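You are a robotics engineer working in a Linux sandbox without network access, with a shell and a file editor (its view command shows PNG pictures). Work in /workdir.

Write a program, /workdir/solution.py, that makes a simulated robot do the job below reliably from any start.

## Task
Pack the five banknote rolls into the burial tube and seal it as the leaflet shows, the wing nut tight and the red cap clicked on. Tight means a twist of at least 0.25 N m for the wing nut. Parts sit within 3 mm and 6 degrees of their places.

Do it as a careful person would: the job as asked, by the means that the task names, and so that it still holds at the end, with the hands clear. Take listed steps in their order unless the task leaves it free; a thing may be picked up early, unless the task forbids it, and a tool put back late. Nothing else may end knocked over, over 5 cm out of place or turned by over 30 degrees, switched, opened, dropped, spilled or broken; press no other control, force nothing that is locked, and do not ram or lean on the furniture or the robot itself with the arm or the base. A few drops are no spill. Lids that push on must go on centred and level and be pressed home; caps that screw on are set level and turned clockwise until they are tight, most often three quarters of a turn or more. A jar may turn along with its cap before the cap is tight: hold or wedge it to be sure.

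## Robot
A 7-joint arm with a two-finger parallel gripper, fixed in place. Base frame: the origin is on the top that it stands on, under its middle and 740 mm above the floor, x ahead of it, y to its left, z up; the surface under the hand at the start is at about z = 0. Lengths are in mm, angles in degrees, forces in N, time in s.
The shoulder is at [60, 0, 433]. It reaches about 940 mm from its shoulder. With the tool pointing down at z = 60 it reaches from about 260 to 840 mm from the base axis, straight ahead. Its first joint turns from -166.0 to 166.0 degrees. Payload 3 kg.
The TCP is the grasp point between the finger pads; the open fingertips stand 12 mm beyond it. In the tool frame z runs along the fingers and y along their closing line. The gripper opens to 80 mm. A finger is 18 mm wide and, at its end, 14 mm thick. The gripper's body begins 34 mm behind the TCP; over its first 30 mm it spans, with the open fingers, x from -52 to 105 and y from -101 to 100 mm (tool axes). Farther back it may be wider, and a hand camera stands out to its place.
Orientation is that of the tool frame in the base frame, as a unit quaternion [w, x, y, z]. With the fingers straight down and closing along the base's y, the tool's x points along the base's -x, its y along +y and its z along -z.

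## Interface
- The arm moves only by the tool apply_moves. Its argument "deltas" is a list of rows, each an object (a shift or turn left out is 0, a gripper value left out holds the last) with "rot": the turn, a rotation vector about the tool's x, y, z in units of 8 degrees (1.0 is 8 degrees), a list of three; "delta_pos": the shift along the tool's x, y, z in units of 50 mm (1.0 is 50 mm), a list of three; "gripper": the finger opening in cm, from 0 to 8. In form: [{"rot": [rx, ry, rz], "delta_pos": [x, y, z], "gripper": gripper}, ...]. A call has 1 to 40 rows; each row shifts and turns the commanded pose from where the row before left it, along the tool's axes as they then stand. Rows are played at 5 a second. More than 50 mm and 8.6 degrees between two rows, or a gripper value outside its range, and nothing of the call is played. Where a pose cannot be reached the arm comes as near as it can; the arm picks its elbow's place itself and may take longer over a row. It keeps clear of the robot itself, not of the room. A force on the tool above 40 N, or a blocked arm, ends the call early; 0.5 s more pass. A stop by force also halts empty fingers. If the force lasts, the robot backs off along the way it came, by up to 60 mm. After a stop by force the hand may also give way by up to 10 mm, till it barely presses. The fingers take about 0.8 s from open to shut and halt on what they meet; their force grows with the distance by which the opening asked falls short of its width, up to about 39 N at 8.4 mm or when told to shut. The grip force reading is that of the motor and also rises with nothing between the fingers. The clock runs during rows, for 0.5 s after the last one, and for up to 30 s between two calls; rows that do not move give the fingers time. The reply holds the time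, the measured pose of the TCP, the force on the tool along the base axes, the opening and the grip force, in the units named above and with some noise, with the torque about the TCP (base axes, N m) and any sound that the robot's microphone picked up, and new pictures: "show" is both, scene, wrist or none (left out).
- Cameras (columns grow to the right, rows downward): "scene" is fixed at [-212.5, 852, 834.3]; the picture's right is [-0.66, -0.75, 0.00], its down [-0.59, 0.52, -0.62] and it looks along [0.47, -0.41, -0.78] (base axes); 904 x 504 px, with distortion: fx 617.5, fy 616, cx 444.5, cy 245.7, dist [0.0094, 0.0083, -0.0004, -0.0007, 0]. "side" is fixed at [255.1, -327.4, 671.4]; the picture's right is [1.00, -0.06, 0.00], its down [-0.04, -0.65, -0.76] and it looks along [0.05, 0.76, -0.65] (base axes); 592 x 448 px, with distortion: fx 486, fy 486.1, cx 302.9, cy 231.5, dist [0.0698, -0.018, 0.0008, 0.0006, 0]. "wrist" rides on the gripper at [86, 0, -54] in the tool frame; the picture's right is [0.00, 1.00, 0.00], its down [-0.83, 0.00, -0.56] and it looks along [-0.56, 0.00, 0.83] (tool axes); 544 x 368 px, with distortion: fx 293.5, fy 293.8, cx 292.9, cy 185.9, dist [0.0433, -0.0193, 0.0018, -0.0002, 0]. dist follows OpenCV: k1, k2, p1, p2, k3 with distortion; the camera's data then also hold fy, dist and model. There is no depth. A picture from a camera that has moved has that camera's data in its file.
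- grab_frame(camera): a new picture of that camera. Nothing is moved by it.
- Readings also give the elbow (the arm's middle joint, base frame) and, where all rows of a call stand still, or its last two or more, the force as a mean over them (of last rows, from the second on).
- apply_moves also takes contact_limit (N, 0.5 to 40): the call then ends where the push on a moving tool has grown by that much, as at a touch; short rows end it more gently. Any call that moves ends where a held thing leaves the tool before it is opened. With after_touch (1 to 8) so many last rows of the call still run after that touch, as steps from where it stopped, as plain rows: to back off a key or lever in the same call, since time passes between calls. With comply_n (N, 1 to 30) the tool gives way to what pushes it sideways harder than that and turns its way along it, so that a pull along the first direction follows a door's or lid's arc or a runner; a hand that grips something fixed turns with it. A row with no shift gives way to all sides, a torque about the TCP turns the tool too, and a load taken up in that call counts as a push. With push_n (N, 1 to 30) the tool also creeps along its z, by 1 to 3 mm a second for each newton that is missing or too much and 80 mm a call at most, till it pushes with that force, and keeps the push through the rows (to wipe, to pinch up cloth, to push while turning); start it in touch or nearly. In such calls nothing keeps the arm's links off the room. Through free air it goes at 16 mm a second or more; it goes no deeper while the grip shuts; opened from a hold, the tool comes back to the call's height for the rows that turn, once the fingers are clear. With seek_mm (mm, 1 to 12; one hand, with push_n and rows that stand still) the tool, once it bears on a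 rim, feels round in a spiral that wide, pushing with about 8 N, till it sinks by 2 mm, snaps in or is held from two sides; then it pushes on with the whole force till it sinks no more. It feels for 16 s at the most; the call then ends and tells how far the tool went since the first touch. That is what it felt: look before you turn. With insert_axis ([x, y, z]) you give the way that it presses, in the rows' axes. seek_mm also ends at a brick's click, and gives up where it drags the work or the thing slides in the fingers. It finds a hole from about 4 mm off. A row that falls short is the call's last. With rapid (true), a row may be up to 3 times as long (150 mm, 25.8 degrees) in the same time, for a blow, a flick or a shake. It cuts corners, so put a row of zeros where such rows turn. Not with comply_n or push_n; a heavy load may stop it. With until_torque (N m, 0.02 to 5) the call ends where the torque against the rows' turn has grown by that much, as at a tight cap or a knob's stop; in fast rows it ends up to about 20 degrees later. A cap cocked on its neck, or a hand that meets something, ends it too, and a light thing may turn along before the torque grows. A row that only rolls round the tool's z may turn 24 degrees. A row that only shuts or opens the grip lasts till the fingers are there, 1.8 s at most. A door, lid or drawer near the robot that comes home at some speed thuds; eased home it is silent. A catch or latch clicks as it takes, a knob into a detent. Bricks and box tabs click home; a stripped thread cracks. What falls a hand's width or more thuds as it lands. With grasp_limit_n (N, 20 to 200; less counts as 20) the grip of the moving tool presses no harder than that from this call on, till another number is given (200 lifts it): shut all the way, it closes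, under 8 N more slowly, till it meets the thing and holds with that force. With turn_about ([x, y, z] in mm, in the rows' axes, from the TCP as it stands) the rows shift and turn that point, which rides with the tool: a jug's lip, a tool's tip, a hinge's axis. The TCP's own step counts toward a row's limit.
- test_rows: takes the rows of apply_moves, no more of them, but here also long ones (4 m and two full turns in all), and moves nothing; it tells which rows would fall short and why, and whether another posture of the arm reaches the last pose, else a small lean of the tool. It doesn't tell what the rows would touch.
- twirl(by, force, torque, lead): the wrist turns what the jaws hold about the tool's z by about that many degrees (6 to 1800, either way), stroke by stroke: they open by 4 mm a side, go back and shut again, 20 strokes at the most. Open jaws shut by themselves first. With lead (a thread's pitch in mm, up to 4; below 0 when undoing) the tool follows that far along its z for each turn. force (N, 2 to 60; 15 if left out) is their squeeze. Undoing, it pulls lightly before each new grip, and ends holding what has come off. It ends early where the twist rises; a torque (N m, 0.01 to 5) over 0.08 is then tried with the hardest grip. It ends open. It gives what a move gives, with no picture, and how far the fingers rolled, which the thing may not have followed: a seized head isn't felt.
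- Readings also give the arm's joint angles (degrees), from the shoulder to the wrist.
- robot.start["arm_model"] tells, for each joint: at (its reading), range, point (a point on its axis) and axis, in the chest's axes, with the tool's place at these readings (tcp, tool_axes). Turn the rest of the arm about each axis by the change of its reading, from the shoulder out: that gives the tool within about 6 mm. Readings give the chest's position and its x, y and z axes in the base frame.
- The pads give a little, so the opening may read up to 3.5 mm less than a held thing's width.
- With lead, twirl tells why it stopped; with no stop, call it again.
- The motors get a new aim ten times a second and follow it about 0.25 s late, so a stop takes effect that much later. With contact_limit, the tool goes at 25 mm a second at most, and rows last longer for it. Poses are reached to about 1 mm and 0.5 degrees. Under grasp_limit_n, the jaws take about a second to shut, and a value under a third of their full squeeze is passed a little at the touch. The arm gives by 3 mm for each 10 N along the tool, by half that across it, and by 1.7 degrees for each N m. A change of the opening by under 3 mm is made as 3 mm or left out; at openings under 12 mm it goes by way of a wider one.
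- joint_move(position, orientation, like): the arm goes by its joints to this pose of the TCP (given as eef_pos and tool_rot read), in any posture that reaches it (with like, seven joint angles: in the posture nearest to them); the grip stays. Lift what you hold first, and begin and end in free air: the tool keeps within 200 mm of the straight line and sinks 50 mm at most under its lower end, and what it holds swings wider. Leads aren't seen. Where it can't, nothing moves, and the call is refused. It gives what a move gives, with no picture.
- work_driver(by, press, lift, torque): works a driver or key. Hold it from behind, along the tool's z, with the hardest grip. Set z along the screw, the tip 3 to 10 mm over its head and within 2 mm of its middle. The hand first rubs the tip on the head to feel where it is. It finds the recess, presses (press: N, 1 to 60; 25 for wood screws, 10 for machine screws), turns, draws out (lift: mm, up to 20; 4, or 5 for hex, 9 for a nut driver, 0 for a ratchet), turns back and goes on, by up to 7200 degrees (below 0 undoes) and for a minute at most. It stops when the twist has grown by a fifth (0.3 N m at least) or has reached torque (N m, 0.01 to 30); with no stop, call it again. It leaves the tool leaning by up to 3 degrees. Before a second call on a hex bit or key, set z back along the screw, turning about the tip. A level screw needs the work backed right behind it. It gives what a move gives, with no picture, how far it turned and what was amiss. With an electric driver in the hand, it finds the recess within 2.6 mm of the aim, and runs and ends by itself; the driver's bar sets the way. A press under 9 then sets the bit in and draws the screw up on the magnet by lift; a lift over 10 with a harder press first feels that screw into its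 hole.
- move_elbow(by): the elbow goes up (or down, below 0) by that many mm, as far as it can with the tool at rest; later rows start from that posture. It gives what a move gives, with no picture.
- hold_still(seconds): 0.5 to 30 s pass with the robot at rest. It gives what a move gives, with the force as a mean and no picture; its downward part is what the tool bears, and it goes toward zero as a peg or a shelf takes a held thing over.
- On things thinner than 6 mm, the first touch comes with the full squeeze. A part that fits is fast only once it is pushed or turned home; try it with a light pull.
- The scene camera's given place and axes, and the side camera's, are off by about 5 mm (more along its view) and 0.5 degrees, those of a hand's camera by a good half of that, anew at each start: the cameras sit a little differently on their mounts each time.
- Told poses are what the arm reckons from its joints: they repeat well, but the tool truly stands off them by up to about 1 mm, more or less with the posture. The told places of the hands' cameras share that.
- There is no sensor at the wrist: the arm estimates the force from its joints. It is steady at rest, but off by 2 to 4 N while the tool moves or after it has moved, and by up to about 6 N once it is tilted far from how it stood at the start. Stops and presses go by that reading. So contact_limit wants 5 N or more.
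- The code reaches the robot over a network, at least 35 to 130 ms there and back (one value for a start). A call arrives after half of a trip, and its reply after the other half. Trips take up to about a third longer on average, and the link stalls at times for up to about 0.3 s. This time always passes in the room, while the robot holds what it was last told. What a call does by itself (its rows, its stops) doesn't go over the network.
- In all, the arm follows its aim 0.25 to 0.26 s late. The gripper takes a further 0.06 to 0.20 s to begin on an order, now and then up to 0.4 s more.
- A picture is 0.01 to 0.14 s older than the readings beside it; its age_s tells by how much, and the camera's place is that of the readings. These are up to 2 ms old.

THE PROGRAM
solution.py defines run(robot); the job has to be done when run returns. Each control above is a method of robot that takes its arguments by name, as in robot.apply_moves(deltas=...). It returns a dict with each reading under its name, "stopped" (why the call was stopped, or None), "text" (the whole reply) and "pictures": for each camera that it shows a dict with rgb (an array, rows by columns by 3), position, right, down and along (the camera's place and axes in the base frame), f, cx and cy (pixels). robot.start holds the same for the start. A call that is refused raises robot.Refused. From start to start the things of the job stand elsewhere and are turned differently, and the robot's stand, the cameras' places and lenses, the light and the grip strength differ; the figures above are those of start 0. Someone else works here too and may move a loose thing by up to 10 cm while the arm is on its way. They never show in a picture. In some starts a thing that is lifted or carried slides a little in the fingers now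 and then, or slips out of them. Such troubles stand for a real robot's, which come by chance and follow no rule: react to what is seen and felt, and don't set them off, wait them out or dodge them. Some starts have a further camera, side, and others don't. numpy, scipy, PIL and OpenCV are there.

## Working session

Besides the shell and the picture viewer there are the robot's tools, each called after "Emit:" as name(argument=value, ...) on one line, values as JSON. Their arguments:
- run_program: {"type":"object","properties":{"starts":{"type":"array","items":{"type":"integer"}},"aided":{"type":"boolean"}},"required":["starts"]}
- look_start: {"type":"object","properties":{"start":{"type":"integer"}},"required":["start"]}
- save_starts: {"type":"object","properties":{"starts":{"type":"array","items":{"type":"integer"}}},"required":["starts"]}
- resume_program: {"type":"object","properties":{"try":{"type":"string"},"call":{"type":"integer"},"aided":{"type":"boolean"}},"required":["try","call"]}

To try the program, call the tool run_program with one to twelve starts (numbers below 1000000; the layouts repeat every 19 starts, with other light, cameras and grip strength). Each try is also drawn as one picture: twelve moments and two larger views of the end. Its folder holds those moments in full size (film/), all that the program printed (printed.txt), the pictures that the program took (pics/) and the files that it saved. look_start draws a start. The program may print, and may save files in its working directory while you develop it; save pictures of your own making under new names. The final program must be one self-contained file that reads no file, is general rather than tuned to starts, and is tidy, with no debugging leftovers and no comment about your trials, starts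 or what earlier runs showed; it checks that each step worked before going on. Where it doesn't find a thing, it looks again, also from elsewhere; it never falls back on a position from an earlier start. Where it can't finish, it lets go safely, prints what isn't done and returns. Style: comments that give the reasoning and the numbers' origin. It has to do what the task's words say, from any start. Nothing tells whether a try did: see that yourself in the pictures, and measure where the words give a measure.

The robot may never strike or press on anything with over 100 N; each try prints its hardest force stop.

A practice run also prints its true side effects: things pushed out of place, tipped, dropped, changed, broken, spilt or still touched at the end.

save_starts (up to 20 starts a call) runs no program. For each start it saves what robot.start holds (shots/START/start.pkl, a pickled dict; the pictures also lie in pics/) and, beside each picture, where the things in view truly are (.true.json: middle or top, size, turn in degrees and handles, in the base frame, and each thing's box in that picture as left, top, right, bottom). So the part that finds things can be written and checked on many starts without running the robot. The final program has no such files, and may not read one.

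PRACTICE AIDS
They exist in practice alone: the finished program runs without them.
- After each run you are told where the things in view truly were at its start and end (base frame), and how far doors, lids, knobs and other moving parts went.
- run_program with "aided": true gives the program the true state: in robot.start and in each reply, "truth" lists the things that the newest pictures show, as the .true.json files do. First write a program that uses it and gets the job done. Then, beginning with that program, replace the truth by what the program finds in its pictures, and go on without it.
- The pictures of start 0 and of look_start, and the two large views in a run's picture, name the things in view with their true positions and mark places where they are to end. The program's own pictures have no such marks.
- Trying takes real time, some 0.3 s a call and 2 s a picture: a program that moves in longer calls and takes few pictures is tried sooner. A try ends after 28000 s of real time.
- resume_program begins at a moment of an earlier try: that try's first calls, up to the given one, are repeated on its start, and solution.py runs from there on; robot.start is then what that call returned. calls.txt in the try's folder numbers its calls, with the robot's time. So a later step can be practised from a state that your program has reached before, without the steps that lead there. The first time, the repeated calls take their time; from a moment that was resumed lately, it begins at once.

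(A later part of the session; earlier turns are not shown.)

Emit:
run_program(starts=[38,39,40,41,42,43,44,45,46,49,51,54], aided=true)

```text
start 38: the program ran to its end; ended at 873 s after 422 calls; force stops 1, the hardest at 42 N; side effects: none; picture: runs/018_start38/film.png
truly, at the start (base frame, mm): seal ring middle [388.0, 560.0, 17.0], turned -90.0 degrees; drying puck middle [218.0, 470.0, 15.0], turned -90.0 degrees; roll carrier middle [240.0, 570.0, 32.0], turned -90.0 degrees; orange banknote roll middle [397.0, 734.0, 41.0], turned 162.0 degrees; orange banknote roll middle [265.0, 740.0, 41.0], turned -1.0 degrees; orange banknote roll middle [318.0, 695.0, 41.0], turned -90.0 degrees; orange banknote roll middle [293.0, 787.0, 12.0], turned -174.0 degrees; orange banknote roll middle [123.0, 728.0, 12.0], turned -90.0 degrees; drain pipe middle [388.0, 240.0, 63.0], turned -90.0 degrees; tube lid middle [240.0, 225.0, 24.0], turned -90.0 degrees; sealing washer middle [393.0, 69.0, 13.0], turned -176.0 degrees; wing nut middle [322.0, 56.0, 19.0], turned -107.0 degrees; rod cap middle [450.0, 111.0, 16.0], turned -165.0 degrees
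truly, at the end (base frame, mm): seal ring middle [348.0, 400.0, 21.0], turned -120.0 degrees; drying puck middle [349.0, 401.0, 39.0], turned -79.0 degrees; roll carrier middle [349.0, 401.0, 70.0], turned -91.0 degrees; orange banknote roll middle [321.0, 422.0, 83.0], turned 22.0 degrees; orange banknote roll middle [359.0, 368.0, 83.0], turned 80.0 degrees; orange banknote roll middle [321.0, 381.0, 83.0], turned 40.0 degrees; orange banknote roll middle [360.0, 434.0, 83.0], turned 23.0 degrees; orange banknote roll middle [384.0, 401.0, 83.0], turned 44.0 degrees; drain pipe middle [349.0, 401.0, 79.0], turned -121.0 degrees; tube lid middle [349.0, 401.0, 140.0], turned -130.0 degrees; sealing washer middle [348.0, 401.0, 160.0], turned -148.0 degrees; wing nut middle [348.0, 400.0, 176.0], turned -153.0 degrees; rod cap middle [348.0, 400.0, 197.0], turned 105.0 degrees; tube foot middle [348.0, 400.0, 101.0], turned -90.0 degrees; green parts board middle [318.0, 400.0, 8.0], turned -90.0 degrees; burial tube leaflet middle [583.0, 400.0, 133.0], turned -90.0 degrees
   #401 SOUND ['heard: snap']
Trouble with the cap: the hand did not arrive (None).
Trouble with the cap: the hand did not arrive (None).
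The tube is packed and sealed.

start 39: the program ran to its end; ended at 152 s after 78 calls; force stops 0; side effects: none; picture: runs/018_start39/film.png
truly, at the start (base frame, mm): seal ring middle [352.0, -197.0, 17.0], turned -135.0 degrees; drying puck middle [168.0, -153.0, 15.0], turned 51.0 degrees; roll carrier middle [255.0, -85.0, 32.0], turned -135.0 degrees; orange banknote roll middle [493.0, -231.0, 12.0], turned -140.0 degrees; orange banknote roll middle [437.0, -91.0, 41.0], turned -135.0 degrees; orange banknote roll middle [568.0, -177.0, 12.0], turned -133.0 degrees; orange banknote roll middle [255.0, 81.0, 12.0], turned -131.0 degrees; orange banknote roll middle [420.0, -16.0, 41.0], turned 52.0 degrees; drain pipe middle [96.0, -444.0, 63.0], turned -43.0 degrees; tube lid middle [11.0, -329.0, 24.0], turned -135.0 degrees; sealing washer middle [69.0, -563.0, 13.0], turned 126.0 degrees; wing nut middle [-23.0, -498.0, 19.0], turned 91.0 degrees; rod cap middle [-58.0, -566.0, 8.0], turned 1.0 degrees; burial tube leaflet middle [377.0, -447.0, 133.0], turned -135.0 degrees; tube foot middle [211.0, -281.0, 101.0], turned -135.0 degrees; green parts board middle [189.0, -260.0, 8.0], turned -135.0 degrees
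truly, at the end (base frame, mm): seal ring middle [-102.0, -405.0, 11.0], turned 71.0 degrees; drying puck middle [168.0, -153.0, 15.0], turned 51.0 degrees; roll carrier middle [255.0, -85.0, 32.0], turned -135.0 degrees; orange banknote roll middle [493.0, -231.0, 12.0], turned -140.0 degrees; orange banknote roll middle [437.0, -91.0, 41.0], turned -135.0 degrees; orange banknote roll middle [568.0, -177.0, 12.0], turned -133.0 degrees; orange banknote roll middle [420.0, -16.0, 41.0], turned 52.0 degrees; drain pipe middle [96.0, -444.0, 63.0], turned -43.0 degrees; tube lid middle [11.0, -329.0, 24.0], turned -135.0 degrees; sealing washer middle [69.0, -563.0, 13.0], turned 126.0 degrees; wing nut middle [-23.0, -498.0, 19.0], turned 91.0 degrees; rod cap middle [-58.0, -566.0, 8.0], turned 1.0 degrees
Trouble with the ring: the ring is not where it was.
Trouble with the ring: there is no room for the hand with the ring.
Trouble with the ring: the hand finds no way to put the ring in its place.
Trouble with the ring: the hand finds no way to put the ring in its place.
Trouble with the ring: the hand finds no way to put the ring in its place.
Trouble with the ring: the hand finds no way to put the ring in its place.
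Trouble with the ring: the hand finds no way to put the ring in its place.
Stopped: seven attempts with the ring failed. Not done: put the ring on, put the puck on, put the carrier on, put the roll on, put the roll on, put the roll on, put the roll on, put the roll on, put the pipe on, put the lid on, put the washer on, put the nut on, tighten the nut, put the cap on, click the cap home.

start 40: the program ran to its end; ended at 881 s after 402 calls; force stops 0; side effects: none; picture: runs/018_start40/film.png
truly, at the start (base frame, mm): seal ring middle [388.0, 110.0, 17.0], turned -90.0 degrees; drying puck middle [241.0, -5.0, 15.0], turned -16.0 degrees; roll carrier middle [240.0, 120.0, 32.0], turned -90.0 degrees; orange banknote roll middle [270.0, 298.0, 41.0], turned 28.0 degrees; orange banknote roll middle [480.0, 310.0, 33.0], turned 94.0 degrees; orange banknote roll middle [501.0, 216.0, 12.0], turned 90.0 degrees; orange banknote roll middle [402.0, 288.0, 41.0], turned 91.0 degrees; orange banknote roll middle [184.0, 289.0, 41.0], turned 159.0 degrees; drain pipe middle [388.0, -210.0, 63.0], turned -90.0 degrees; tube lid middle [240.0, -225.0, 24.0], turned -90.0 degrees; sealing washer middle [443.0, -315.0, 13.0], turned 73.0 degrees; wing nut middle [204.0, -411.0, 11.0], turned 14.0 degrees; rod cap middle [464.0, -373.0, 16.0], turned -102.0 degrees; burial tube leaflet middle [583.0, -50.0, 133.0], turned -90.0 degrees; tube foot middle [348.0, -50.0, 101.0], turned -90.0 degrees; green parts board middle [318.0, -50.0, 8.0], turned -90.0 degrees
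truly, at the end (base frame, mm): seal ring middle [348.0, -50.0, 21.0], turned -162.0 degrees; drying puck middle [348.0, -50.0, 39.0], turned 114.0 degrees; roll carrier middle [347.0, -50.0, 70.0], turned -89.0 degrees; orange banknote roll middle [318.0, -30.0, 83.0], turned 48.0 degrees; orange banknote roll middle [358.0, -83.0, 83.0], turned 37.0 degrees; orange banknote roll middle [381.0, -50.0, 83.0], turned -124.0 degrees; orange banknote roll middle [357.0, -16.0, 83.0], turned 82.0 degrees; orange banknote roll middle [319.0, -71.0, 83.0], turned 0.0 degrees; drain pipe middle [348.0, -50.0, 79.0], turned -82.0 degrees; tube lid middle [347.0, -50.0, 140.0], turned -56.0 degrees; sealing washer middle [347.0, -50.0, 160.0], turned 117.0 degrees; wing nut middle [348.0, -50.0, 176.0], turned 37.0 degrees; rod cap middle [348.0, -50.0, 197.0], turned -43.0 degrees; tube foot middle [348.0, -50.0, 101.0], turned -91.0 degrees; green parts board middle [318.0, -50.0, 8.0], turned -90.0 degrees; burial tube leaflet middle [583.0, -50.0, 133.0], turned -90.0 degrees
   #399 SOUND ['heard: snap']
The tube is packed and sealed.

start 41: the program ran to its end; ended at 985 s after 445 calls; force stops 0; side effects: none; picture: runs/018_start41/film.png
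truly, at the start (base frame, mm): seal ring middle [388.0, 210.0, 17.0], turned -90.0 degrees; drying puck middle [236.0, 10.0, 15.0], turned -41.0 degrees; roll carrier middle [240.0, 220.0, 32.0], turned -90.0 degrees; orange banknote roll middle [509.0, 302.0, 12.0], turned 90.0 degrees; orange banknote roll middle [357.0, 386.0, 41.0], turned -147.0 degrees; orange banknote roll middle [294.0, 370.0, 41.0], turned -90.0 degrees; orange banknote roll middle [180.0, 371.0, 41.0], turned 57.0 degrees; orange banknote roll middle [240.0, 393.0, 41.0], turned 44.0 degrees; drain pipe middle [388.0, -110.0, 63.0], turned -90.0 degrees; tube lid middle [240.0, -125.0, 24.0], turned -90.0 degrees; sealing washer middle [290.0, -297.0, 13.0], turned -118.0 degrees; wing nut middle [197.0, -329.0, 8.0], turned 13.0 degrees; rod cap middle [434.0, -292.0, 16.0], turned 170.0 degrees; burial tube leaflet middle [583.0, 50.0, 133.0], turned -90.0 degrees; tube foot middle [348.0, 50.0, 101.0], turned -90.0 degrees; green parts board middle [318.0, 50.0, 8.0], turned -90.0 degrees
truly, at the end (base frame, mm): seal ring middle [348.0, 50.0, 21.0], turned -121.0 degrees; drying puck middle [348.0, 50.0, 39.0], turned 161.0 degrees; roll carrier middle [347.0, 51.0, 70.0], turned -87.0 degrees; orange banknote roll middle [382.0, 53.0, 83.0], turned -82.0 degrees; orange banknote roll middle [321.0, 28.0, 83.0], turned 88.0 degrees; orange banknote roll middle [318.0, 69.0, 83.0], turned -37.0 degrees; orange banknote roll middle [360.0, 18.0, 83.0], turned -30.0 degrees; orange banknote roll middle [356.0, 85.0, 83.0], turned 6.0 degrees; drain pipe middle [348.0, 50.0, 79.0], turned -70.0 degrees; tube lid middle [348.0, 50.0, 140.0], turned -60.0 degrees; sealing washer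 middle [348.0, 50.0, 160.0], turned -69.0 degrees; wing nut middle [348.0, 50.0, 176.0], turned -176.0 degrees; rod cap middle [348.0, 50.0, 197.0], turned -54.0 degrees; tube foot middle [348.0, 50.0, 101.0], turned -91.0 degrees; green parts board middle [318.0, 50.0, 8.0], turned -90.0 degrees; burial tube leaflet middle [583.0, 50.0, 133.0], turned -90.0 degrees
Trouble with the nut: there is no room to take the nut.
   #442 SOUND ['heard: snap']
The tube is packed and sealed.

start 42: the program ran to its end; ended at 953 s after 427 calls; force stops 0; side effects: none; picture: runs/018_start42/film.png
truly, at the start (base frame, mm): seal ring middle [388.0, 160.0, 17.0], turned -90.0 degrees; drying puck middle [226.0, -51.0, 15.0], turned 175.0 degrees; roll carrier middle [240.0, 170.0, 32.0], turned -90.0 degrees; orange banknote roll middle [286.0, 392.0, 12.0], turned -8.0 degrees; orange banknote roll middle [373.0, 295.0, 41.0], turned -90.0 degrees; orange banknote roll middle [318.0, 295.0, 41.0], turned -90.0 degrees; orange banknote roll middle [361.0, 349.0, 41.0], turned -147.0 degrees; orange banknote roll middle [377.0, 398.0, 12.0], turned 2.0 degrees; drain pipe middle [375.0, -185.0, 63.0], turned 9.0 degrees; tube lid middle [240.0, -175.0, 24.0], turned -90.0 degrees; sealing washer middle [387.0, -295.0, 13.0], turned -113.0 degrees; wing nut middle [495.0, -330.0, 9.0], turned 85.0 degrees; rod cap middle [209.0, -385.0, 7.0], turned -1.0 degrees; burial tube leaflet middle [583.0, 0.0, 133.0], turned -90.0 degrees; tube foot middle [348.0, 0.0, 101.0], turned -90.0 degrees; green parts board middle [318.0, 0.0, 8.0], turned -90.0 degrees
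truly, at the end (base frame, mm): seal ring middle [348.0, 0.0, 21.0], turned -130.0 degrees; drying puck middle [349.0, 0.0, 39.0], turned -158.0 degrees; roll carrier middle [348.0, 0.0, 70.0], turned -91.0 degrees; orange banknote roll middle [360.0, 34.0, 83.0], turned -155.0 degrees; orange banknote roll middle [320.0, 21.0, 83.0], turned -16.0 degrees; orange banknote roll middle [359.0, -33.0, 83.0], turned -162.0 degrees; orange banknote roll middle [320.0, -20.0, 83.0], turned 71.0 degrees; orange banknote roll middle [383.0, -1.0, 83.0], turned 82.0 degrees; drain pipe middle [349.0, 0.0, 79.0], turned 27.0 degrees; tube lid middle [348.0, -1.0, 140.0], turned -51.0 degrees; sealing washer middle [347.0, 0.0, 160.0], turned -78.0 degrees; wing nut middle [348.0, 0.0, 176.0], turned -146.0 degrees; rod cap middle [348.0, 0.0, 197.0], turned 125.0 degrees; tube foot middle [348.0, 0.0, 101.0], turned -91.0 degrees; green parts board middle [318.0, 0.0, 8.0], turned -90.0 degrees; burial tube leaflet middle [583.0, 0.0, 133.0], turned -90.0 degrees
Trouble with the carrier: the carrier is not where it was.
   #424 SOUND ['heard: snap']
The tube is packed and sealed.

start 43: the program ran to its end; ended at 892 s after 413 calls; force stops 0; side effects: none; picture: runs/018_start43/film.png
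truly, at the start (base frame, mm): seal ring middle [387.0, -161.0, 17.0], turned -135.0 degrees; drying puck middle [221.0, -122.0, 15.0], turned -139.0 degrees; roll carrier middle [290.0, -49.0, 32.0], turned -135.0 degrees; orange banknote roll middle [503.0, -141.0, 41.0], turned 40.0 degrees; orange banknote roll middle [520.0, 45.0, 12.0], turned 136.0 degrees; orange banknote roll middle [602.0, -133.0, 12.0], turned -131.0 degrees; orange banknote roll middle [393.0, 91.0, 41.0], turned -39.0 degrees; orange banknote roll middle [516.0, -41.0, 41.0], turned -118.0 degrees; drain pipe middle [175.0, -368.0, 63.0], turned 38.0 degrees; tube lid middle [46.0, -293.0, 24.0], turned -135.0 degrees; sealing washer middle [-116.0, -397.0, 9.0], turned 60.0 degrees; wing nut middle [98.0, -551.0, 19.0], turned 125.0 degrees; rod cap middle [14.0, -504.0, 16.0], turned -154.0 degrees; burial tube leaflet middle [412.0, -412.0, 133.0], turned -135.0 degrees; tube foot middle [246.0, -246.0, 101.0], turned -135.0 degrees; green parts board middle [225.0, -225.0, 8.0], turned -135.0 degrees
truly, at the end (base frame, mm): seal ring middle [245.0, -246.0, 21.0], turned 151.0 degrees; drying puck middle [246.0, -246.0, 39.0], turned -75.0 degrees; roll carrier middle [246.0, -246.0, 70.0], turned -136.0 degrees; orange banknote roll middle [278.0, -231.0, 83.0], turned 94.0 degrees; orange banknote roll middle [229.0, -276.0, 83.0], turned 98.0 degrees; orange banknote roll middle [270.0, -271.0, 83.0], turned 68.0 degrees; orange banknote roll middle [242.0, -211.0, 83.0], turned -5.0 degrees; orange banknote roll middle [211.0, -240.0, 83.0], turned 105.0 degrees; drain pipe middle [247.0, -246.0, 79.0], turned 52.0 degrees; tube lid middle [247.0, -246.0, 140.0], turned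 -91.0 degrees; sealing washer middle [246.0, -246.0, 160.0], turned 142.0 degrees; wing nut middle [246.0, -246.0, 176.0], turned 165.0 degrees; rod cap middle [246.0, -246.0, 197.0], turned -43.0 degrees; tube foot middle [246.0, -246.0, 101.0], turned -136.0 degrees; green parts board middle [225.0, -225.0, 8.0], turned -135.0 degrees; burial tube leaflet middle [412.0, -412.0, 133.0], turned -135.0 degrees
Trouble with the puck: no clear way for the arm.
   #410 SOUND ['heard: snap']
The tube is packed and sealed.

start 44: the program ran to its end; ended at 789 s after 366 calls; force stops 0; side effects: none; picture: runs/018_start44/film.png
truly, at the start (base frame, mm): seal ring middle [388.0, 210.0, 17.0], turned -90.0 degrees; drying puck middle [218.0, 120.0, 15.0], turned -90.0 degrees; roll carrier middle [240.0, 220.0, 32.0], turned -90.0 degrees; orange banknote roll middle [465.0, 385.0, 41.0], turned 9.0 degrees; orange banknote roll middle [373.0, 345.0, 41.0], turned -90.0 degrees; orange banknote roll middle [320.0, 382.0, 41.0], turned 22.0 degrees; orange banknote roll middle [262.0, 377.0, 41.0], turned 33.0 degrees; orange banknote roll middle [170.0, 345.0, 41.0], turned 18.0 degrees; drain pipe middle [388.0, -121.0, 63.0], turned -139.0 degrees; tube lid middle [240.0, -125.0, 24.0], turned -90.0 degrees; sealing washer middle [262.0, -305.0, 11.0], turned 112.0 degrees; wing nut middle [441.0, -285.0, 19.0], turned 178.0 degrees; rod cap middle [317.0, -297.0, 15.0], turned 17.0 degrees; tube foot middle [348.0, 50.0, 101.0], turned -90.0 degrees
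truly, at the end (base frame, mm): seal ring middle [348.0, 50.0, 21.0], turned -120.0 degrees; drying puck middle [349.0, 50.0, 39.0], turned -118.0 degrees; roll carrier middle [348.0, 50.0, 70.0], turned -89.0 degrees; orange banknote roll middle [383.0, 50.0, 83.0], turned -30.0 degrees; orange banknote roll middle [319.0, 29.0, 83.0], turned 153.0 degrees; orange banknote roll middle [358.0, 84.0, 83.0], turned -10.0 degrees; orange banknote roll middle [359.0, 18.0, 83.0], turned -47.0 degrees; orange banknote roll middle [320.0, 71.0, 83.0], turned 51.0 degrees; drain pipe middle [348.0, 50.0, 79.0], turned -108.0 degrees; tube lid middle [348.0, 49.0, 140.0], turned -61.0 degrees; sealing washer middle [348.0, 50.0, 160.0], turned 20.0 degrees; wing nut middle [348.0, 50.0, 176.0], turned -125.0 degrees; rod cap middle [348.0, 50.0, 197.0], turned -4.0 degrees; tube foot middle [348.0, 50.0, 101.0], turned -91.0 degrees; green parts board middle [318.0, 50.0, 8.0], turned -90.0 degrees; burial tube leaflet middle [583.0, 50.0, 133.0], turned -90.0 degrees
   #363 SOUND ['heard: snap']
The tube is packed and sealed.

start 45: the program ran to its end; ended at 962 s after 445 calls; force stops 1, the hardest at 44 N; side effects: none; picture: runs/018_start45/film.png
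truly, at the start (base frame, mm): seal ring middle [388.0, 560.0, 17.0], turned -90.0 degrees; drying puck middle [233.0, 464.0, 15.0], turned -40.0 degrees; roll carrier middle [240.0, 570.0, 32.0], turned -90.0 degrees; orange banknote roll middle [425.0, 729.0, 41.0], turned 170.0 degrees; orange banknote roll middle [455.0, 661.0, 41.0], turned -3.0 degrees; orange banknote roll middle [295.0, 737.0, 41.0], turned 123.0 degrees; orange banknote roll middle [132.0, 699.0, 12.0], turned -91.0 degrees; orange banknote roll middle [215.0, 801.0, 12.0], turned 0.0 degrees; drain pipe middle [388.0, 240.0, 63.0], turned -90.0 degrees; tube lid middle [240.0, 225.0, 24.0], turned -90.0 degrees; sealing washer middle [386.0, 47.0, 11.0], turned 30.0 degrees; wing nut middle [450.0, 39.0, 14.0], turned -110.0 degrees; rod cap middle [293.0, 60.0, 16.0], turned -101.0 degrees; tube foot middle [348.0, 400.0, 101.0], turned -90.0 degrees; green parts board middle [318.0, 400.0, 8.0], turned -90.0 degrees
truly, at the end (base frame, mm): seal ring middle [347.0, 400.0, 21.0], turned -121.0 degrees; drying puck middle [348.0, 400.0, 39.0], turned -30.0 degrees; roll carrier middle [348.0, 400.0, 70.0], turned -89.0 degrees; orange banknote roll middle [320.0, 420.0, 83.0], turned -39.0 degrees; orange banknote roll middle [320.0, 379.0, 83.0], turned 86.0 degrees; orange banknote roll middle [360.0, 366.0, 83.0], turned -148.0 degrees; orange banknote roll middle [382.0, 400.0, 83.0], turned 18.0 degrees; orange banknote roll middle [358.0, 432.0, 83.0], turned 149.0 degrees; drain pipe middle [348.0, 400.0, 79.0], turned -101.0 degrees; tube lid middle [348.0, 401.0, 140.0], turned -140.0 degrees; sealing washer middle [348.0, 401.0, 160.0], turned -174.0 degrees; wing nut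 middle [348.0, 400.0, 176.0], turned -173.0 degrees; rod cap middle [348.0, 400.0, 197.0], turned -57.0 degrees; tube foot middle [348.0, 400.0, 101.0], turned -90.0 degrees; green parts board middle [318.0, 400.0, 8.0], turned -90.0 degrees; burial tube leaflet middle [583.0, 400.0, 133.0], turned -90.0 degrees
   #424 SOUND ['heard: snap']
Trouble with the cap: the hand did not arrive (None).
Trouble with the cap: the hand did not arrive (None).
The tube is packed and sealed.

start 46: the program ran to its end; ended at 1143 s after 477 calls; force stops 0; side effects: none; picture: runs/018_start46/film.png
truly, at the start (base frame, mm): seal ring middle [388.0, 460.0, 17.0], turned -90.0 degrees; drying puck middle [218.0, 370.0, 15.0], turned -90.0 degrees; roll carrier middle [240.0, 470.0, 32.0], turned -90.0 degrees; orange banknote roll middle [124.0, 622.0, 12.0], turned 91.0 degrees; orange banknote roll middle [508.0, 555.0, 12.0], turned -92.0 degrees; orange banknote roll middle [370.0, 649.0, 41.0], turned 121.0 degrees; orange banknote roll middle [300.0, 643.0, 41.0], turned -22.0 degrees; orange banknote roll middle [478.0, 660.0, 33.0], turned 29.0 degrees; drain pipe middle [388.0, 140.0, 63.0], turned -90.0 degrees; tube lid middle [240.0, 125.0, 24.0], turned -90.0 degrees; sealing washer middle [370.0, 5.0, 13.0], turned 135.0 degrees; wing nut middle [442.0, 52.0, 19.0], turned 3.0 degrees; rod cap middle [349.0, -49.0, 16.0], turned -1.0 degrees; green parts board middle [318.0, 300.0, 8.0], turned -90.0 degrees; tube foot middle [348.0, 300.0, 101.0], turned -90.0 degrees
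truly, at the end (base frame, mm): seal ring middle [349.0, 300.0, 21.0], turned -92.0 degrees; drying puck middle [347.0, 300.0, 39.0], turned -50.0 degrees; roll carrier middle [347.0, 300.0, 70.0], turned -92.0 degrees; orange banknote roll middle [358.0, 333.0, 83.0], turned 146.0 degrees; orange banknote roll middle [357.0, 267.0, 83.0], turned -150.0 degrees; orange banknote roll middle [318.0, 281.0, 83.0], turned 67.0 degrees; orange banknote roll middle [319.0, 322.0, 83.0], turned -123.0 degrees; drain pipe middle [348.0, 300.0, 79.0], turned -92.0 degrees; tube lid middle [348.0, 300.0, 140.0], turned -80.0 degrees; sealing washer middle [348.0, 300.0, 160.0], turned 180.0 degrees; wing nut middle [348.0, 300.0, 176.0], turned 45.0 degrees; rod cap middle [348.0, 300.0, 197.0], turned 52.0 degrees; tube foot middle [348.0, 300.0, 101.0], turned -90.0 degrees; green parts board middle [318.0, 300.0, 8.0], turned -90.0 degrees; burial tube leaflet middle [583.0, 300.0, 133.0], turned -90.0 degrees
Trouble with the cap: the cap does not go down to its place.
Trouble with the cap: the cap does not go down to its place.
Trouble with the cap: the cap does not go down to its place.
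   #474 SOUND ['heard: snap']
The tube is packed and sealed.

start 49: the program ran to its end; ended at 930 s after 454 calls; force stops 0; side effects: none; picture: runs/018_start49/film.png
truly, at the start (base frame, mm): seal ring middle [388.0, 160.0, 17.0], turned -90.0 degrees; drying puck middle [218.0, 70.0, 15.0], turned -90.0 degrees; roll carrier middle [240.0, 170.0, 32.0], turned -90.0 degrees; orange banknote roll middle [405.0, 346.0, 41.0], turned -45.0 degrees; orange banknote roll middle [277.0, 340.0, 41.0], turned -144.0 degrees; orange banknote roll middle [323.0, 327.0, 41.0], turned -176.0 degrees; orange banknote roll middle [512.0, 259.0, 12.0], turned 90.0 degrees; orange banknote roll middle [244.0, 395.0, 12.0], turned 178.0 degrees; drain pipe middle [388.0, -160.0, 63.0], turned -90.0 degrees; tube lid middle [240.0, -175.0, 24.0], turned -90.0 degrees; sealing washer middle [207.0, -297.0, 13.0], turned -179.0 degrees; wing nut middle [370.0, -327.0, 19.0], turned 2.0 degrees; rod cap middle [186.0, -336.0, 16.0], turned 24.0 degrees; burial tube leaflet middle [583.0, 0.0, 133.0], turned -90.0 degrees; tube foot middle [348.0, 0.0, 101.0], turned -90.0 degrees; green parts board middle [318.0, 0.0, 8.0], turned -90.0 degrees
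truly, at the end (base frame, mm): seal ring middle [348.0, 0.0, 21.0], turned -131.0 degrees; drying puck middle [348.0, 0.0, 39.0], turned -102.0 degrees; roll carrier middle [347.0, 0.0, 70.0], turned -90.0 degrees; orange banknote roll middle [320.0, 21.0, 83.0], turned 8.0 degrees; orange banknote roll middle [359.0, 33.0, 83.0], turned -173.0 degrees; orange banknote roll middle [320.0, -20.0, 83.0], turned 65.0 degrees; orange banknote roll middle [382.0, 0.0, 83.0], turned -146.0 degrees; orange banknote roll middle [359.0, -34.0, 83.0], turned -131.0 degrees; drain pipe middle [348.0, 0.0, 79.0], turned -71.0 degrees; tube lid middle [348.0, 0.0, 140.0], turned -60.0 degrees; sealing washer middle [348.0, 0.0, 160.0], turned -121.0 degrees; wing nut middle [348.0, 0.0, 176.0], turned 38.0 degrees; rod cap middle [477.0, -79.0, 8.0], turned -7.0 degrees; burial tube leaflet middle [583.0, 0.0, 133.0], turned -90.0 degrees; tube foot middle [348.0, 0.0, 101.0], turned -90.0 degrees; green parts board middle [318.0, 0.0, 8.0], turned -90.0 degrees
   #399 SOUND ['heard: thud']
The cap is not yet as it should be.
Trouble with the cap: the hand finds no way to put the cap in its place.
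Trouble with the cap: the hand finds no way to put the cap in its place.
Trouble with the cap: the hand finds no way to put the cap in its place.
Trouble with the cap: the hand finds no way to put the cap in its place.
Trouble with the cap: the hand finds no way to put the cap in its place.
Trouble with the cap: the hand finds no way to put the cap in its place.
Stopped: seven attempts with the cap failed. Not done: put the cap on, click the cap home.

start 51: the program ran to its end; ended at 829 s after 388 calls; force stops 0; side effects: none; picture: runs/018_start51/film.png
truly, at the start (base frame, mm): seal ring middle [388.0, -40.0, 17.0], turned -90.0 degrees; drying puck middle [218.0, -130.0, 15.0], turned -90.0 degrees; roll carrier middle [240.0, -30.0, 32.0], turned -90.0 degrees; orange banknote roll middle [428.0, 95.0, 41.0], turned -90.0 degrees; orange banknote roll middle [398.0, 139.0, 41.0], turned -93.0 degrees; orange banknote roll middle [356.0, 196.0, 12.0], turned 179.0 degrees; orange banknote roll middle [307.0, 130.0, 41.0], turned 85.0 degrees; orange banknote roll middle [525.0, 63.0, 12.0], turned -80.0 degrees; drain pipe middle [388.0, -360.0, 63.0], turned -90.0 degrees; tube lid middle [240.0, -375.0, 24.0], turned -90.0 degrees; sealing washer middle [375.0, -539.0, 13.0], turned -90.0 degrees; wing nut middle [294.0, -528.0, 19.0], turned 148.0 degrees; rod cap middle [265.0, -595.0, 8.0], turned -52.0 degrees; tube foot middle [348.0, -200.0, 101.0], turned -90.0 degrees; burial tube leaflet middle [583.0, -200.0, 133.0], turned -90.0 degrees; green parts board middle [318.0, -200.0, 8.0], turned -90.0 degrees
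truly, at the end (base frame, mm): seal ring middle [348.0, -199.0, 21.0], turned -161.0 degrees; drying puck middle [349.0, -199.0, 39.0], turned -68.0 degrees; roll carrier middle [348.0, -199.0, 70.0], turned -91.0 degrees; orange banknote roll middle [321.0, -220.0, 83.0], turned 157.0 degrees; orange banknote roll middle [321.0, -178.0, 83.0], turned -36.0 degrees; orange banknote roll middle [358.0, -232.0, 83.0], turned -107.0 degrees; orange banknote roll middle [360.0, -166.0, 83.0], turned 82.0 degrees; orange banknote roll middle [383.0, -200.0, 83.0], turned 139.0 degrees; drain pipe middle [348.0, -199.0, 79.0], turned -120.0 degrees; tube lid middle [349.0, -199.0, 140.0], turned -76.0 degrees; sealing washer middle [348.0, -200.0, 160.0], turned -93.0 degrees; wing nut middle [348.0, -200.0, 176.0], turned 138.0 degrees; rod cap middle [348.0, -200.0, 197.0], turned -59.0 degrees; tube foot middle [348.0, -200.0, 101.0], turned -91.0 degrees; green parts board middle [318.0, -200.0, 8.0], turned -90.0 degrees; burial tube leaflet middle [583.0, -200.0, 133.0], turned -90.0 degrees
   #385 SOUND ['heard: snap']
The tube is packed and sealed.

start 54: the program ran to its end; ended at 971 s after 467 calls; force stops 0; side effects: none; picture: runs/018_start54/film.png
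truly, at the start (base frame, mm): seal ring middle [388.0, 110.0, 17.0], turned -90.0 degrees; drying puck middle [218.0, 20.0, 15.0], turned -90.0 degrees; roll carrier middle [240.0, 120.0, 32.0], turned -90.0 degrees; orange banknote roll middle [461.0, 275.0, 41.0], turned 17.0 degrees; orange banknote roll middle [465.0, 229.0, 41.0], turned 133.0 degrees; orange banknote roll middle [331.0, 333.0, 12.0], turned 179.0 degrees; orange banknote roll middle [283.0, 338.0, 12.0], turned 178.0 degrees; orange banknote roll middle [206.0, 341.0, 12.0], turned 177.0 degrees; drain pipe middle [366.0, -183.0, 63.0], turned -90.0 degrees; tube lid middle [240.0, -225.0, 24.0], turned -90.0 degrees; sealing washer middle [197.0, -411.0, 9.0], turned 156.0 degrees; wing nut middle [223.0, -356.0, 19.0], turned 15.0 degrees; rod cap middle [435.0, -395.0, 16.0], turned 26.0 degrees; tube foot middle [348.0, -50.0, 101.0], turned -90.0 degrees; burial tube leaflet middle [583.0, -50.0, 133.0], turned -90.0 degrees; green parts board middle [318.0, -50.0, 8.0], turned -90.0 degrees
truly, at the end (base frame, mm): seal ring middle [348.0, -50.0, 21.0], turned -161.0 degrees; drying puck middle [349.0, -50.0, 39.0], turned 109.0 degrees; roll carrier middle [349.0, -50.0, 70.0], turned -90.0 degrees; orange banknote roll middle [321.0, -29.0, 83.0], turned 57.0 degrees; orange banknote roll middle [321.0, -71.0, 83.0], turned -8.0 degrees; orange banknote roll middle [384.0, -50.0, 83.0], turned -120.0 degrees; orange banknote roll middle [360.0, -83.0, 83.0], turned -159.0 degrees; orange banknote roll middle [359.0, -16.0, 83.0], turned -6.0 degrees; drain pipe middle [349.0, -50.0, 79.0], turned -61.0 degrees; tube lid middle [348.0, -50.0, 140.0], turned -51.0 degrees;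 sealing washer middle [348.0, -50.0, 160.0], turned -138.0 degrees; wing nut middle [348.0, -50.0, 176.0], turned 31.0 degrees; rod cap middle [348.0, -50.0, 197.0], turned -98.0 degrees; tube foot middle [348.0, -50.0, 101.0], turned -90.0 degrees; green parts board middle [318.0, -50.0, 8.0], turned -90.0 degrees; burial tube leaflet middle [583.0, -50.0, 133.0], turned -90.0 degrees
Trouble with the puck: the hand did not arrive (None).
Trouble with the puck: the puck is not where it was.
   #464 SOUND ['heard: snap']
The tube is packed and sealed.
```

```bash
cd /workdir; c(){ cut -c1-${1:-210}; }; echo 38; awk '/== nut/{n++} n>=2' runs/018_start38/log.txt | c; echo 39; head -24 runs/018_start39/log.txt | c; echo 46; awk '/== nut/{n++} n>=2' runs/018_start46/log.txt | c
```

```text
38
== nut at call 371
#374 789s examined cap d[ 0.1 -1.5  0.3] r[-5.1 15.2  3.2] E[ 1.8 -0.7 -0.3] t106/90 merit=0.45
#374 789s ends cap d[0. 0. 0.] r[0. 0. 0.] E[ 1.8 -0.7 -0.3] t74/90 clear=0.21
#376 792s examined cap d[-0.2 -1.5  2.2] r[-0.1 16.1  1.9] E[ 1.5 -0.7  1.6] t106/90 merit=0.54
#376 792s ends cap d[0. 0. 0.] r[0. 0. 0.] E[ 1.5 -0.7  1.6] t74/90 clear=0.59
#376 792s plan cap p[421.9 100.3 147.7] w79.5 g0.1 F[ 0.5  1.4 -0.3] take=1.33 leave=32.49 lean=74 w=14.8
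#378 799s relocated cap d[-1.7 -0.9  0.4] r[-0.8  3.9  0.1] E[-0.2 -1.6  2. ] t70/90 merit=0.41 sights=1.0
#380 801s relocated cap d[-0.6 -0.1  1.4] r[-1.8  0.4  0.7] E[-0.9 -1.6  3.5] t70/90 merit=0.42 sights=1.0
#383 806s gripped p[449.3 108.1  23.4] w14.2 g23.9 F[ 1.2  1.1 -0.8] off[-0.2 -0.4 -0.4] 
#387 813s in hand cap d[ 1.4 -0.8 -2.9] r[14.8 11.5  0.1] E[ 0.5  1.3 -0.1] t19/20 merit=0.33
#387 813s stack None d[-0.1  2.3  0.2] r[-0.   0.   0.1] 
#389 816s in hand cap d[ 1.1 -0.9 -1.2] r[ 0.4  0.5 -0. ] E[ 1.1  0.  -1.9] t1/2 merit=0.38
#389 816s stack None d[ 1.   0.3 -0. ] r[-0. -0. -0.] 
   #391 STOP apply_moves: stopped in row 10: the force on the tool changed by as much as was asked; the commanded pose now lies on the row's line, as far along as the tool got
#391 820s lowered p[343.6 406.1 199.1] w14.2 g23.7 F[2.5 4.5 4.7] off[ 0.5  0.2 -0.9] lift=0.0
#394 823s stack None d[-0.2  1.3 -0.1] r[0. 0. 0.] 
#394 823s placed cap d[ 0.1  1.5 -0.2] r[ 0.1 -0.   0. ] E[-0.2  1.3 -1.3] t0/0 merit=0.31 sights=0.59 free=0.51 dz=1.97 tilt=1.66
== cap at call 394
#397 828s stack None d[ 0.6 -0.2  0.1] r[-0.1 -0.  -0.1] 
   #400 STOP apply_moves: stopped in row 9: the force on the tool changed by as much as was asked; the commanded pose now lies on the row's line, as far along as the tool got
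#400 834s touched p[348.4 399.9 221.7] w0.0 g0.1 F[-0.2  0.7 -0.3] off[0.2 0.2 1.2] 
   #401 SOUND ['heard: snap']
#401 837s pressed p[348.6 400.3 220.2] w0.0 g0.5 F[-4.1 -7.4 26.3] 
#401 837s cap p[348.6 400.3 220.2] w0.0 g0.5 F[-4.1 -7.4 26.3] off[ 0.4  0.6 -0.3] clicked=True
Trouble with the cap: the hand did not arrive (None).
#406 843s stack None d[ 0.8 -0.3  0.3] r[-0.1 -0.  -0. ] 
   #409 STOP apply_moves: stopped in row 9: the force on the tool changed by as much as was asked; the commanded pose now lies on the row's line, as far along as the tool got
#409 850s touched p[348.8 399.8 220.4] w0.0 g24.9 F[ 0.6 -0.1 -0.4] off[ 0.4  0.1 -0.4] 
#410 853s pressed p[349.3 400.1 220.2] w0.0 g25.2 F[-4.5 -9.  29.6] 
#410 853s cap p[349.3 400.1 220.2] w0.0 g25.2 F[-4.5 -9.  29.6] off[ 0.9  0.4 -0.6] clicked=True
Trouble with the cap: the hand did not arrive (None).
#415 859s stack None d[ 1.  -0.2  0.2] r[-0.1 -0.  -0.1] 
#418 866s touched p[348.9 399.9 220.5] w0.0 g15.7 F[-0.9 -2.   4.6] off[ 0.2  0.  -0.1] 
   #419 STOP apply_moves: stopped in row 13: the force on the tool passed its limit at 42 N (the readings are from after the stop); the commanded pose is now the measured one
#419 869s pressed p[349.9 400.4 220.2] w0.0 g0.1 F[ 0.3 -0.9  3. ] text=stopped in row 13: the force on the tool passed its limit at 42 N (the readings are from after the stop); the commanded pose is now the me
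#419 869s cap p[349.9 400.4 220.2] w0.0 g0.1 F[ 0.3 -0.9  3. ] off[ 1.2  0.5 -0.4] clicked=True
#421 872s stack None d[1.  0.3 0.8] r[-0.3  0.  -0.1] 
#421 872s placed cap d[1.3 0.  0.6] r[-0.2 -0.1 -0.1] E[ 1.  -0.2  0.6] t0/0 merit=0.51 sights=1.0 free=0.51 dz=-0.01 tilt=0.47
== cap at call 421
The tube is packed and sealed.
39
#16 23s plan ring p[ 212.  -290.3  262.2] w80.0 g0.0 F[ 0.  -0.7  1.2] take=18.65 leave=40.07 lean=38 w=6.0
#18 56s relocated ring d[0.9 0.1 0. ] r[-0. -0.  0.] E[ 0.7 -5.8  0. ] t0/0 merit=0.15 sights=0.85
Trouble with the ring: the ring is not where it was.
#22 62s examined ring d[ 5.7  7.  -0. ] r[ 0.  0. -0.] E[5.5 1.1 0. ] t0/0 merit=0.38
#24 67s examined ring d[ 5.7  7.  -0. ] r[-0.   0.   0.1] E[5.5 1.1 0. ] t0/0 merit=0.31
#24 67s plan ring p[ 411.2 -249.6  214.1] w80.0 g0.0 F[0.5 1.4 0.1] take=52.69 leave=21.86 lean=43 w=6.0
#27 77s relocated ring d[-0.2 -0.5  0. ] r[0. 0. 0.] E[5.3 0.5 0. ] t0/0 merit=0.37 sights=0.82
#29 79s relocated ring d[0.3 0.3 0. ] r[ 0. -0.  0.] E[5.5 0.8 0. ] t0/0 merit=0.34 sights=0.68
#32 83s gripped p[ 324.2 -152.5   26.7] w5.0 g45.5 F[ 0.5 -1.1  0.5] off[-0.1 -0.3 -0.3] 
#35 88s in hand ring d[ 5.6 -4.2  4.3] r[ 2.4  4.  -0. ] E[ 5.2 -4.1  3.5] t5/1 merit=0.18
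#35 88s stack None d[ 1.1  0.3 -0.8] r[ 0.1 -0.  -0. ] 
#37 90s in hand ring d[-0.7 -0.2 -1.1] r[ 0.  -0.3 -0. ] E[ 4.2 -4.7  3. ] t0/4 merit=0.33
#37 90s stack None d[ 1.   0.8 -0.6] r[ 0.  -0.  -0.1] 
Trouble with the ring: there is no room for the hand with the ring.
#43 99s in hand ring d[-1.7  2.1 -1.2] r[-3.8  2.  -0. ] E[-5.7 -3.4  1.9] t4/4 merit=0.4
#45 103s lowered p[ -56.  -435.1   23.7] w5.0 g44.6 F[1.5 1.5 1.1] off[-0.1  0.3  5. ] lift=5.0
#49 108s examined ring d[-0.8  0.1  0.2] r[ -0.   -0.  120.1] E[-6.5 -3.2  0. ] t0/0 merit=0.51
#51 111s examined ring d[ 7.3 -3.1  0.2] r[  0.  -0. 120.] E[ 1.6 -6.4  0. ] t0/0 merit=0.4
Trouble with the ring: the hand finds no way to put the ring in its place.
#55 117s examined ring d[-1.2 -0.3 -0. ] r[-0. -0.  0.] E[ 0.3 -6.8  0. ] t0/0 merit=0.49
#57 122s examined ring d[ 3.9  7.  -0. ] r[-0.   0.   0.1] E[5.5 0.6 0. ] t0/0 merit=0.4
Trouble with the ring: the hand finds no way to put the ring in its place.
#61 126s examined ring d[-0.5  2.2 -0. ] r[ 0.  -0.  -0.2] E[5.  2.8 0. ] t0/0 merit=0.49
#63 130s examined ring d[-0.5  2.  -0. ] r[ 0.   0.  -0.3] E[4.9 2.6 0. ] t0/0 merit=0.39
46
== nut at call 368
#371 848s examined cap d[0.2 1.3 0. ] r[ 1.2 -0.  -0.1] E[0.6 0.6 0.4] t90/90 merit=0.6
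#371 848s ends cap d[0. 0. 0.] r[0. 0. 0.] E[0.6 0.6 0.4] t90/90 clear=0.0
#374 856s examined cap d[-0.5  0.5  0. ] r[ 0.3 -0.  -0.7] E[-0.  -0.3  0.4] t90/90 merit=0.47
#374 856s ends cap d[0. 0. 0.] r[0. 0. 0.] E[-0.  -0.3  0.4] t90/90 clear=0.03
#376 858s examined cap d[-0.8  0.4  0. ] r[-6.7  0.1 -0.6] E[-0.4 -0.3  0.4] t90/90 merit=0.46
#376 858s ends cap d[0. 0. 0.] r[0. 0. 0.] E[-0.4 -0.3  0.4] t90/90 clear=0.03
#389 885s examined cap d[0. 0. 0.] r[0. 0. 0.] E[0.7 0.7 0.4] t90/90 merit=0.61
#389 885s ends cap d[0. 0. 0.] r[0. 0. 0.] E[0.7 0.7 0.4] t90/90 clear=0.0
#392 892s examined cap d[0. 0. 0.] r[0. 0. 0.] E[ 0.1 -0.4  0.4] t90/90 merit=0.44
#392 892s ends cap d[0. 0. 0.] r[0. 0. 0.] E[ 0.1 -0.4  0.4] t90/90 clear=0.04
#394 895s examined cap d[0. 0. 0.] r[0. 0. 0.] E[-0.4 -0.4  0.4] t90/90 merit=0.45
#394 895s ends cap d[0. 0. 0.] r[0. 0. 0.] E[-0.4 -0.4  0.4] t90/90 clear=0.05
#394 895s plan cap p[405.4 -48.3 148.2] w80.0 g0.0 F[0.1 0.  0.8] take=61.78 leave=31.36 lean=90 w=14.8
#396 908s relocated cap d[-0.7  2.   0. ] r[-0.  -0.   0.7] E[-1.   1.6  0.4] t90/90 merit=0.46 sights=1.0
#398 910s relocated cap d[-0.1 -0.1  0. ] r[-0.   0.  -0.4] E[-1.1  1.5  0.4] t90/90 merit=0.54 sights=1.0
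#401 914s gripped p[347.9 -47.6  21.4] w14.0 g22.3 F[1.4 1.3 1.6] off[ 0.  -0.1  0.3] 
#405 921s in hand cap d[0.1 0.4 0.2] r[0.4 0.2 0. ] E[1.2 0.3 2.6] t0/180 merit=0.43
#405 921s stack None d[ 0.5 -0.7  0.2] r[ 0. -0.  0.] 
#407 924s in hand cap d[ 0.1  0.2 -0. ] r[-0.   0.1  0. ] E[1.1 0.2 2.5] t0/180 merit=0.47
#407 924s stack None d[ 0.5 -0.2 -0.1] r[-0.  0. -0.] 
   #409 STOP apply_moves: stopped in row 3: the force on the tool changed by as much as was asked; the commanded pose now lies on the row's line, as far along as the tool got
#409 927s lowered p[351.5 295.2 207.9] w14.0 g22.5 F[-0.7  3.6  1.9] off[-0.3  0.1 11.1] lift=1.88
#410 944s felt p[351.3 292.2 207.7] w14.0 g22.2 F[ 1.1  4.2 10.3] off[-0.5 -2.9 10.9] 
   #411 STOP apply_moves: stopped in row 3: the force on the tool changed by as much as was asked; the commanded pose now lies on the row's line, as far along as the tool got
#411 945s lowered p[351.1 292.6 207.7] w14.0 g22.3 F[-0.6  4.5  1.8] off[-0.2  0.4 10.9] lift=1.88
#412 962s felt p[353.4 292.5 207.8] w14.0 g22.6 F[-1.3  7.   6.4] off[ 2.1  0.3 11. ] 
   #413 STOP apply_moves: stopped in row 2: the force on the tool changed by as much as was asked; the commanded pose now lies on the row's line, as far along as the tool got
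#413 963s lowered p[353.6 291.4 207.9] w14.0 g22.7 F[-1.6  6.3  0.5] off[ 0.2 -1.1 11.1] lift=1.88
Trouble with the cap: the cap does not go down to its place.
#417 968s in hand cap d[ 0.1 -0.2 -0.2] r[0.3 0.4 0. ] E[0.6 0.  2.7] t0/179 merit=0.45
#417 968s stack None d[ 0.5 -0.7  0.1] r[ 0.  0. -0.] 
#419 970s in hand cap d[0.  0.2 0.2] r[ 0.  -0.1  0. ] E[1.3 0.5 2. ] t0/179 merit=0.45
#419 970s stack None d[ 0.3  0.3 -0.1] r[-0. -0.  0.] 
   #421 STOP apply_moves: stopped in row 3: the force on the tool changed by as much as was asked; the commanded pose now lies on the row's line, as far along as the tool got
#421 973s lowered p[351.8 295.9 207.9] w14.0 g22.5 F[-1.9  3.   1.3] off[ 0.3  0.2 11.1] lift=1.88
#422 990s felt p[351.8 293.2 207.7] w14.0 g22.0 F[1.8 4.4 6.9] off[ 0.3 -2.5 10.9] 
   #423 STOP apply_moves: stopped in row 2: the force on the tool changed by as much as was asked; the commanded pose now lies on the row's line, as far along as the tool got
#423 991s lowered p[350.5 293.5 208. ] w14.0 g22.5 F[ 0.   5.3 -0.2] off[-1.3  0.3 11.2] lift=1.88
#424 1008s felt p[352.2 289.7 207.6] w14.0 g22.1 F[1.1 7.6 8.3] off[ 0.4 -3.5 10.8] 
   #425 STOP apply_moves: stopped in row 3: the force on the tool changed by as much as was asked; the commanded pose now lies on the row's line, as far along as the tool got
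#425 1010s lowered p[351.1 289.3 207.6] w14.0 g22.7 F[-0.2  3.6  0.4] off[-1.1 -0.4 10.8] lift=1.88
Trouble with the cap: the cap does not go down to its place.
#429 1014s in hand cap d[-0.3  0.2  0.2] r[ 1.2  0.5 -0. ] E[0.6 0.7 1.8] t1/180 merit=0.46
#429 1014s stack None d[ 0.2 -0.5 -0.1] r[-0. -0.  0.] 
#431 1017s in hand cap d[ 0.1 -0.2  0. ] r[-0.   0.1  0. ] E[0.9 0.2 2.7] t0/179 merit=0.45
#431 1017s stack None d[ 0.2  0.1 -0.1] r[-0. -0.  0.] 
   #433 STOP apply_moves: stopped in row 3: the force on the tool changed by as much as was asked; the commanded pose now lies on the row's line, as far along as the tool got
#433 1020s lowered p[351.3 296.2 207.8] w14.0 g22.7 F[-1.   2.5  0.5] off[-0.2  0.7 11.1] lift=2.25
#434 1037s felt p[354.2 296.1 207.6] w14.0 g23.3 F[-3.7  3.8 10.4] off[ 2.7  0.6 10.9] 
   #435 STOP apply_moves: stopped in row 3: the force on the tool changed by as much as was asked; the commanded pose now lies on the row's line, as far along as the tool got
#435 1038s lowered p[354.6 295.7 207.8] w14.0 g22.2 F[-1.3  4.5  0.2] off[ 0.4 -0.4 11.1] lift=2.25
#436 1055s felt p[357.5 295.3 207.6] w14.0 g22.7 F[-1.6  6.7  6.6] off[ 3.3 -0.8 10.9] 
   #437 STOP apply_moves: stopped in row 2: the force on the tool changed by as much as was asked; the commanded pose now lies on the row's line, as far along as the tool got
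#437 1056s lowered p[357.7 294.9 207.7] w14.0 g22.4 F[-2.6  3.3  0.4] off[ 0.2 -0.4 11. ] lift=2.25
Trouble with the cap: the cap does not go down to its place.
#442 1069s in hand cap d[-0.1  0.2 -0.1] r[ 0.3  0.  -0.1] E[ 0.7  2.6 -0.1] t90/89 merit=0.48
#444 1073s lowered p[369.5  69.8  28.2] w14.0 g22.5 F[-1.4  1.8  1. ] off[-0.3  0.   6.5] lift=6.75
#448 1080s examined cap d[-6.  -0.  -0.2] r[ -1.2 169.9   0.1] E[1.3 3.1 0.4] t90/90 merit=0.57
#448 1080s ends cap d[0. 0. 0.] r[0. 0. 0.] E[1.3 3.1 0.4] t90/90 clear=0.0
#450 1084s examined cap d[-6.  -2.7 -0.2] r[178.8   0.8 -19.9] E[1.3 0.4 0.4] t90/90 merit=0.52
#450 1084s ends cap d[0. 0. 0.] r[0. 0. 0.] E[1.3 0.4 0.4] t90/90 clear=0.18
#450 1084s plan cap p[362.3 101.3 147.2] w23.0 g0.0 F[ 0.9  2.4 -1.5] take=43.45 leave=30.67 lean=70 w=15.0
#452 1097s relocated cap d[-0.8  1.3  0. ] r[ 0.  -0.   1.2] E[0.6 1.6 0.4] t90/90 merit=0.35 sights=1.0
#454 1099s relocated cap d[0.  0.2 0. ] r[-0.  -0.  -0.2] E[0.6 1.9 0.4] t90/90 merit=0.47 sights=1.0
#457 1103s gripped p[362.   64.1  25.5] w14.0 g23.9 F[-1.4  0.9  0.6] off[-0.2  0.2  0.1] 
#461 1113s in hand cap d[-0.   0.3  1.1] r[0.3 0.1 0. ] E[0.4 1.  0.3] t0/0 merit=0.4
#461 1113s stack None d[-0.   0.5 -0.1] r[ 0.   0.1 -0. ] 
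#463 1116s in hand cap d[0.2 0.1 0.2] r[-0.4 -0.3  0. ] E[ 0.2  0.8 -0.4] t0/0 merit=0.42
#463 1116s stack None d[0.3 0.7 0.3] r[-0.   0.1  0.1] 
   #465 STOP apply_moves: stopped in row 10: the force on the tool changed by as much as was asked; the commanded pose now lies on the row's line, as far along as the tool got
#465 1120s lowered p[355.9 307.1 201.4] w14.0 g24.0 F[0.5 0.2 1.6] off[ 0.  -0.2  0.5] lift=0.0
#468 1124s stack None d[-0.5  0.3 -0.6] r[ 0.1 -0.1  0.2] 
#468 1124s placed cap d[ 0.   0.5 -0.1] r[ 0.1 -0.2  0.2] E[-0.   1.1 -1. ] t0/0 merit=0.49 sights=1.0 free=0.49 dz=1.43 tilt=0.17
== cap at call 468
#470 1128s stack None d[-0.2  0.2  0. ] r[0.1 0.  0. ] 
   #473 STOP apply_moves: stopped in row 9: the force on the tool changed by as much as was asked; the commanded pose now lies on the row's line, as far along as the tool got
#473 1135s touched p[348.1 301.  221.5] w0.0 g0.0 F[-1.4  0.5  0.7] off[0.4 0.4 1. ] 
   #474 SOUND ['heard: snap']
   #474 STOP apply_moves: stopped in row 11: the force on the tool changed by as much as was asked; the commanded pose now lies on the row's line, as far along as the tool got
#474 1138s pressed p[348.6 301.3 220.2] w0.0 g0.1 F[0.4 0.9 2.4] text=stopped in row 11: the force on the tool changed by as much as was asked; the commanded pose now lies on the row's line, as far along as the
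#474 1138s cap p[348.6 301.3 220.2] w0.0 g0.1 F[0.4 0.9 2.4] off[ 0.9  0.7 -0.3] clicked=True
#476 1141s stack None d[-0.3  0.2  0.1] r[ 0.1 -0.  -0. ] 
#476 1141s placed cap d[-0.3 -0.   0.1] r[ 0.  -0.1 -0. ] E[-0.4  0.5  0.1] t0/0 merit=0.45 sights=1.0 free=0.46 dz=0.21 tilt=0.67
== cap at call 476
The tube is packed and sealed.
```

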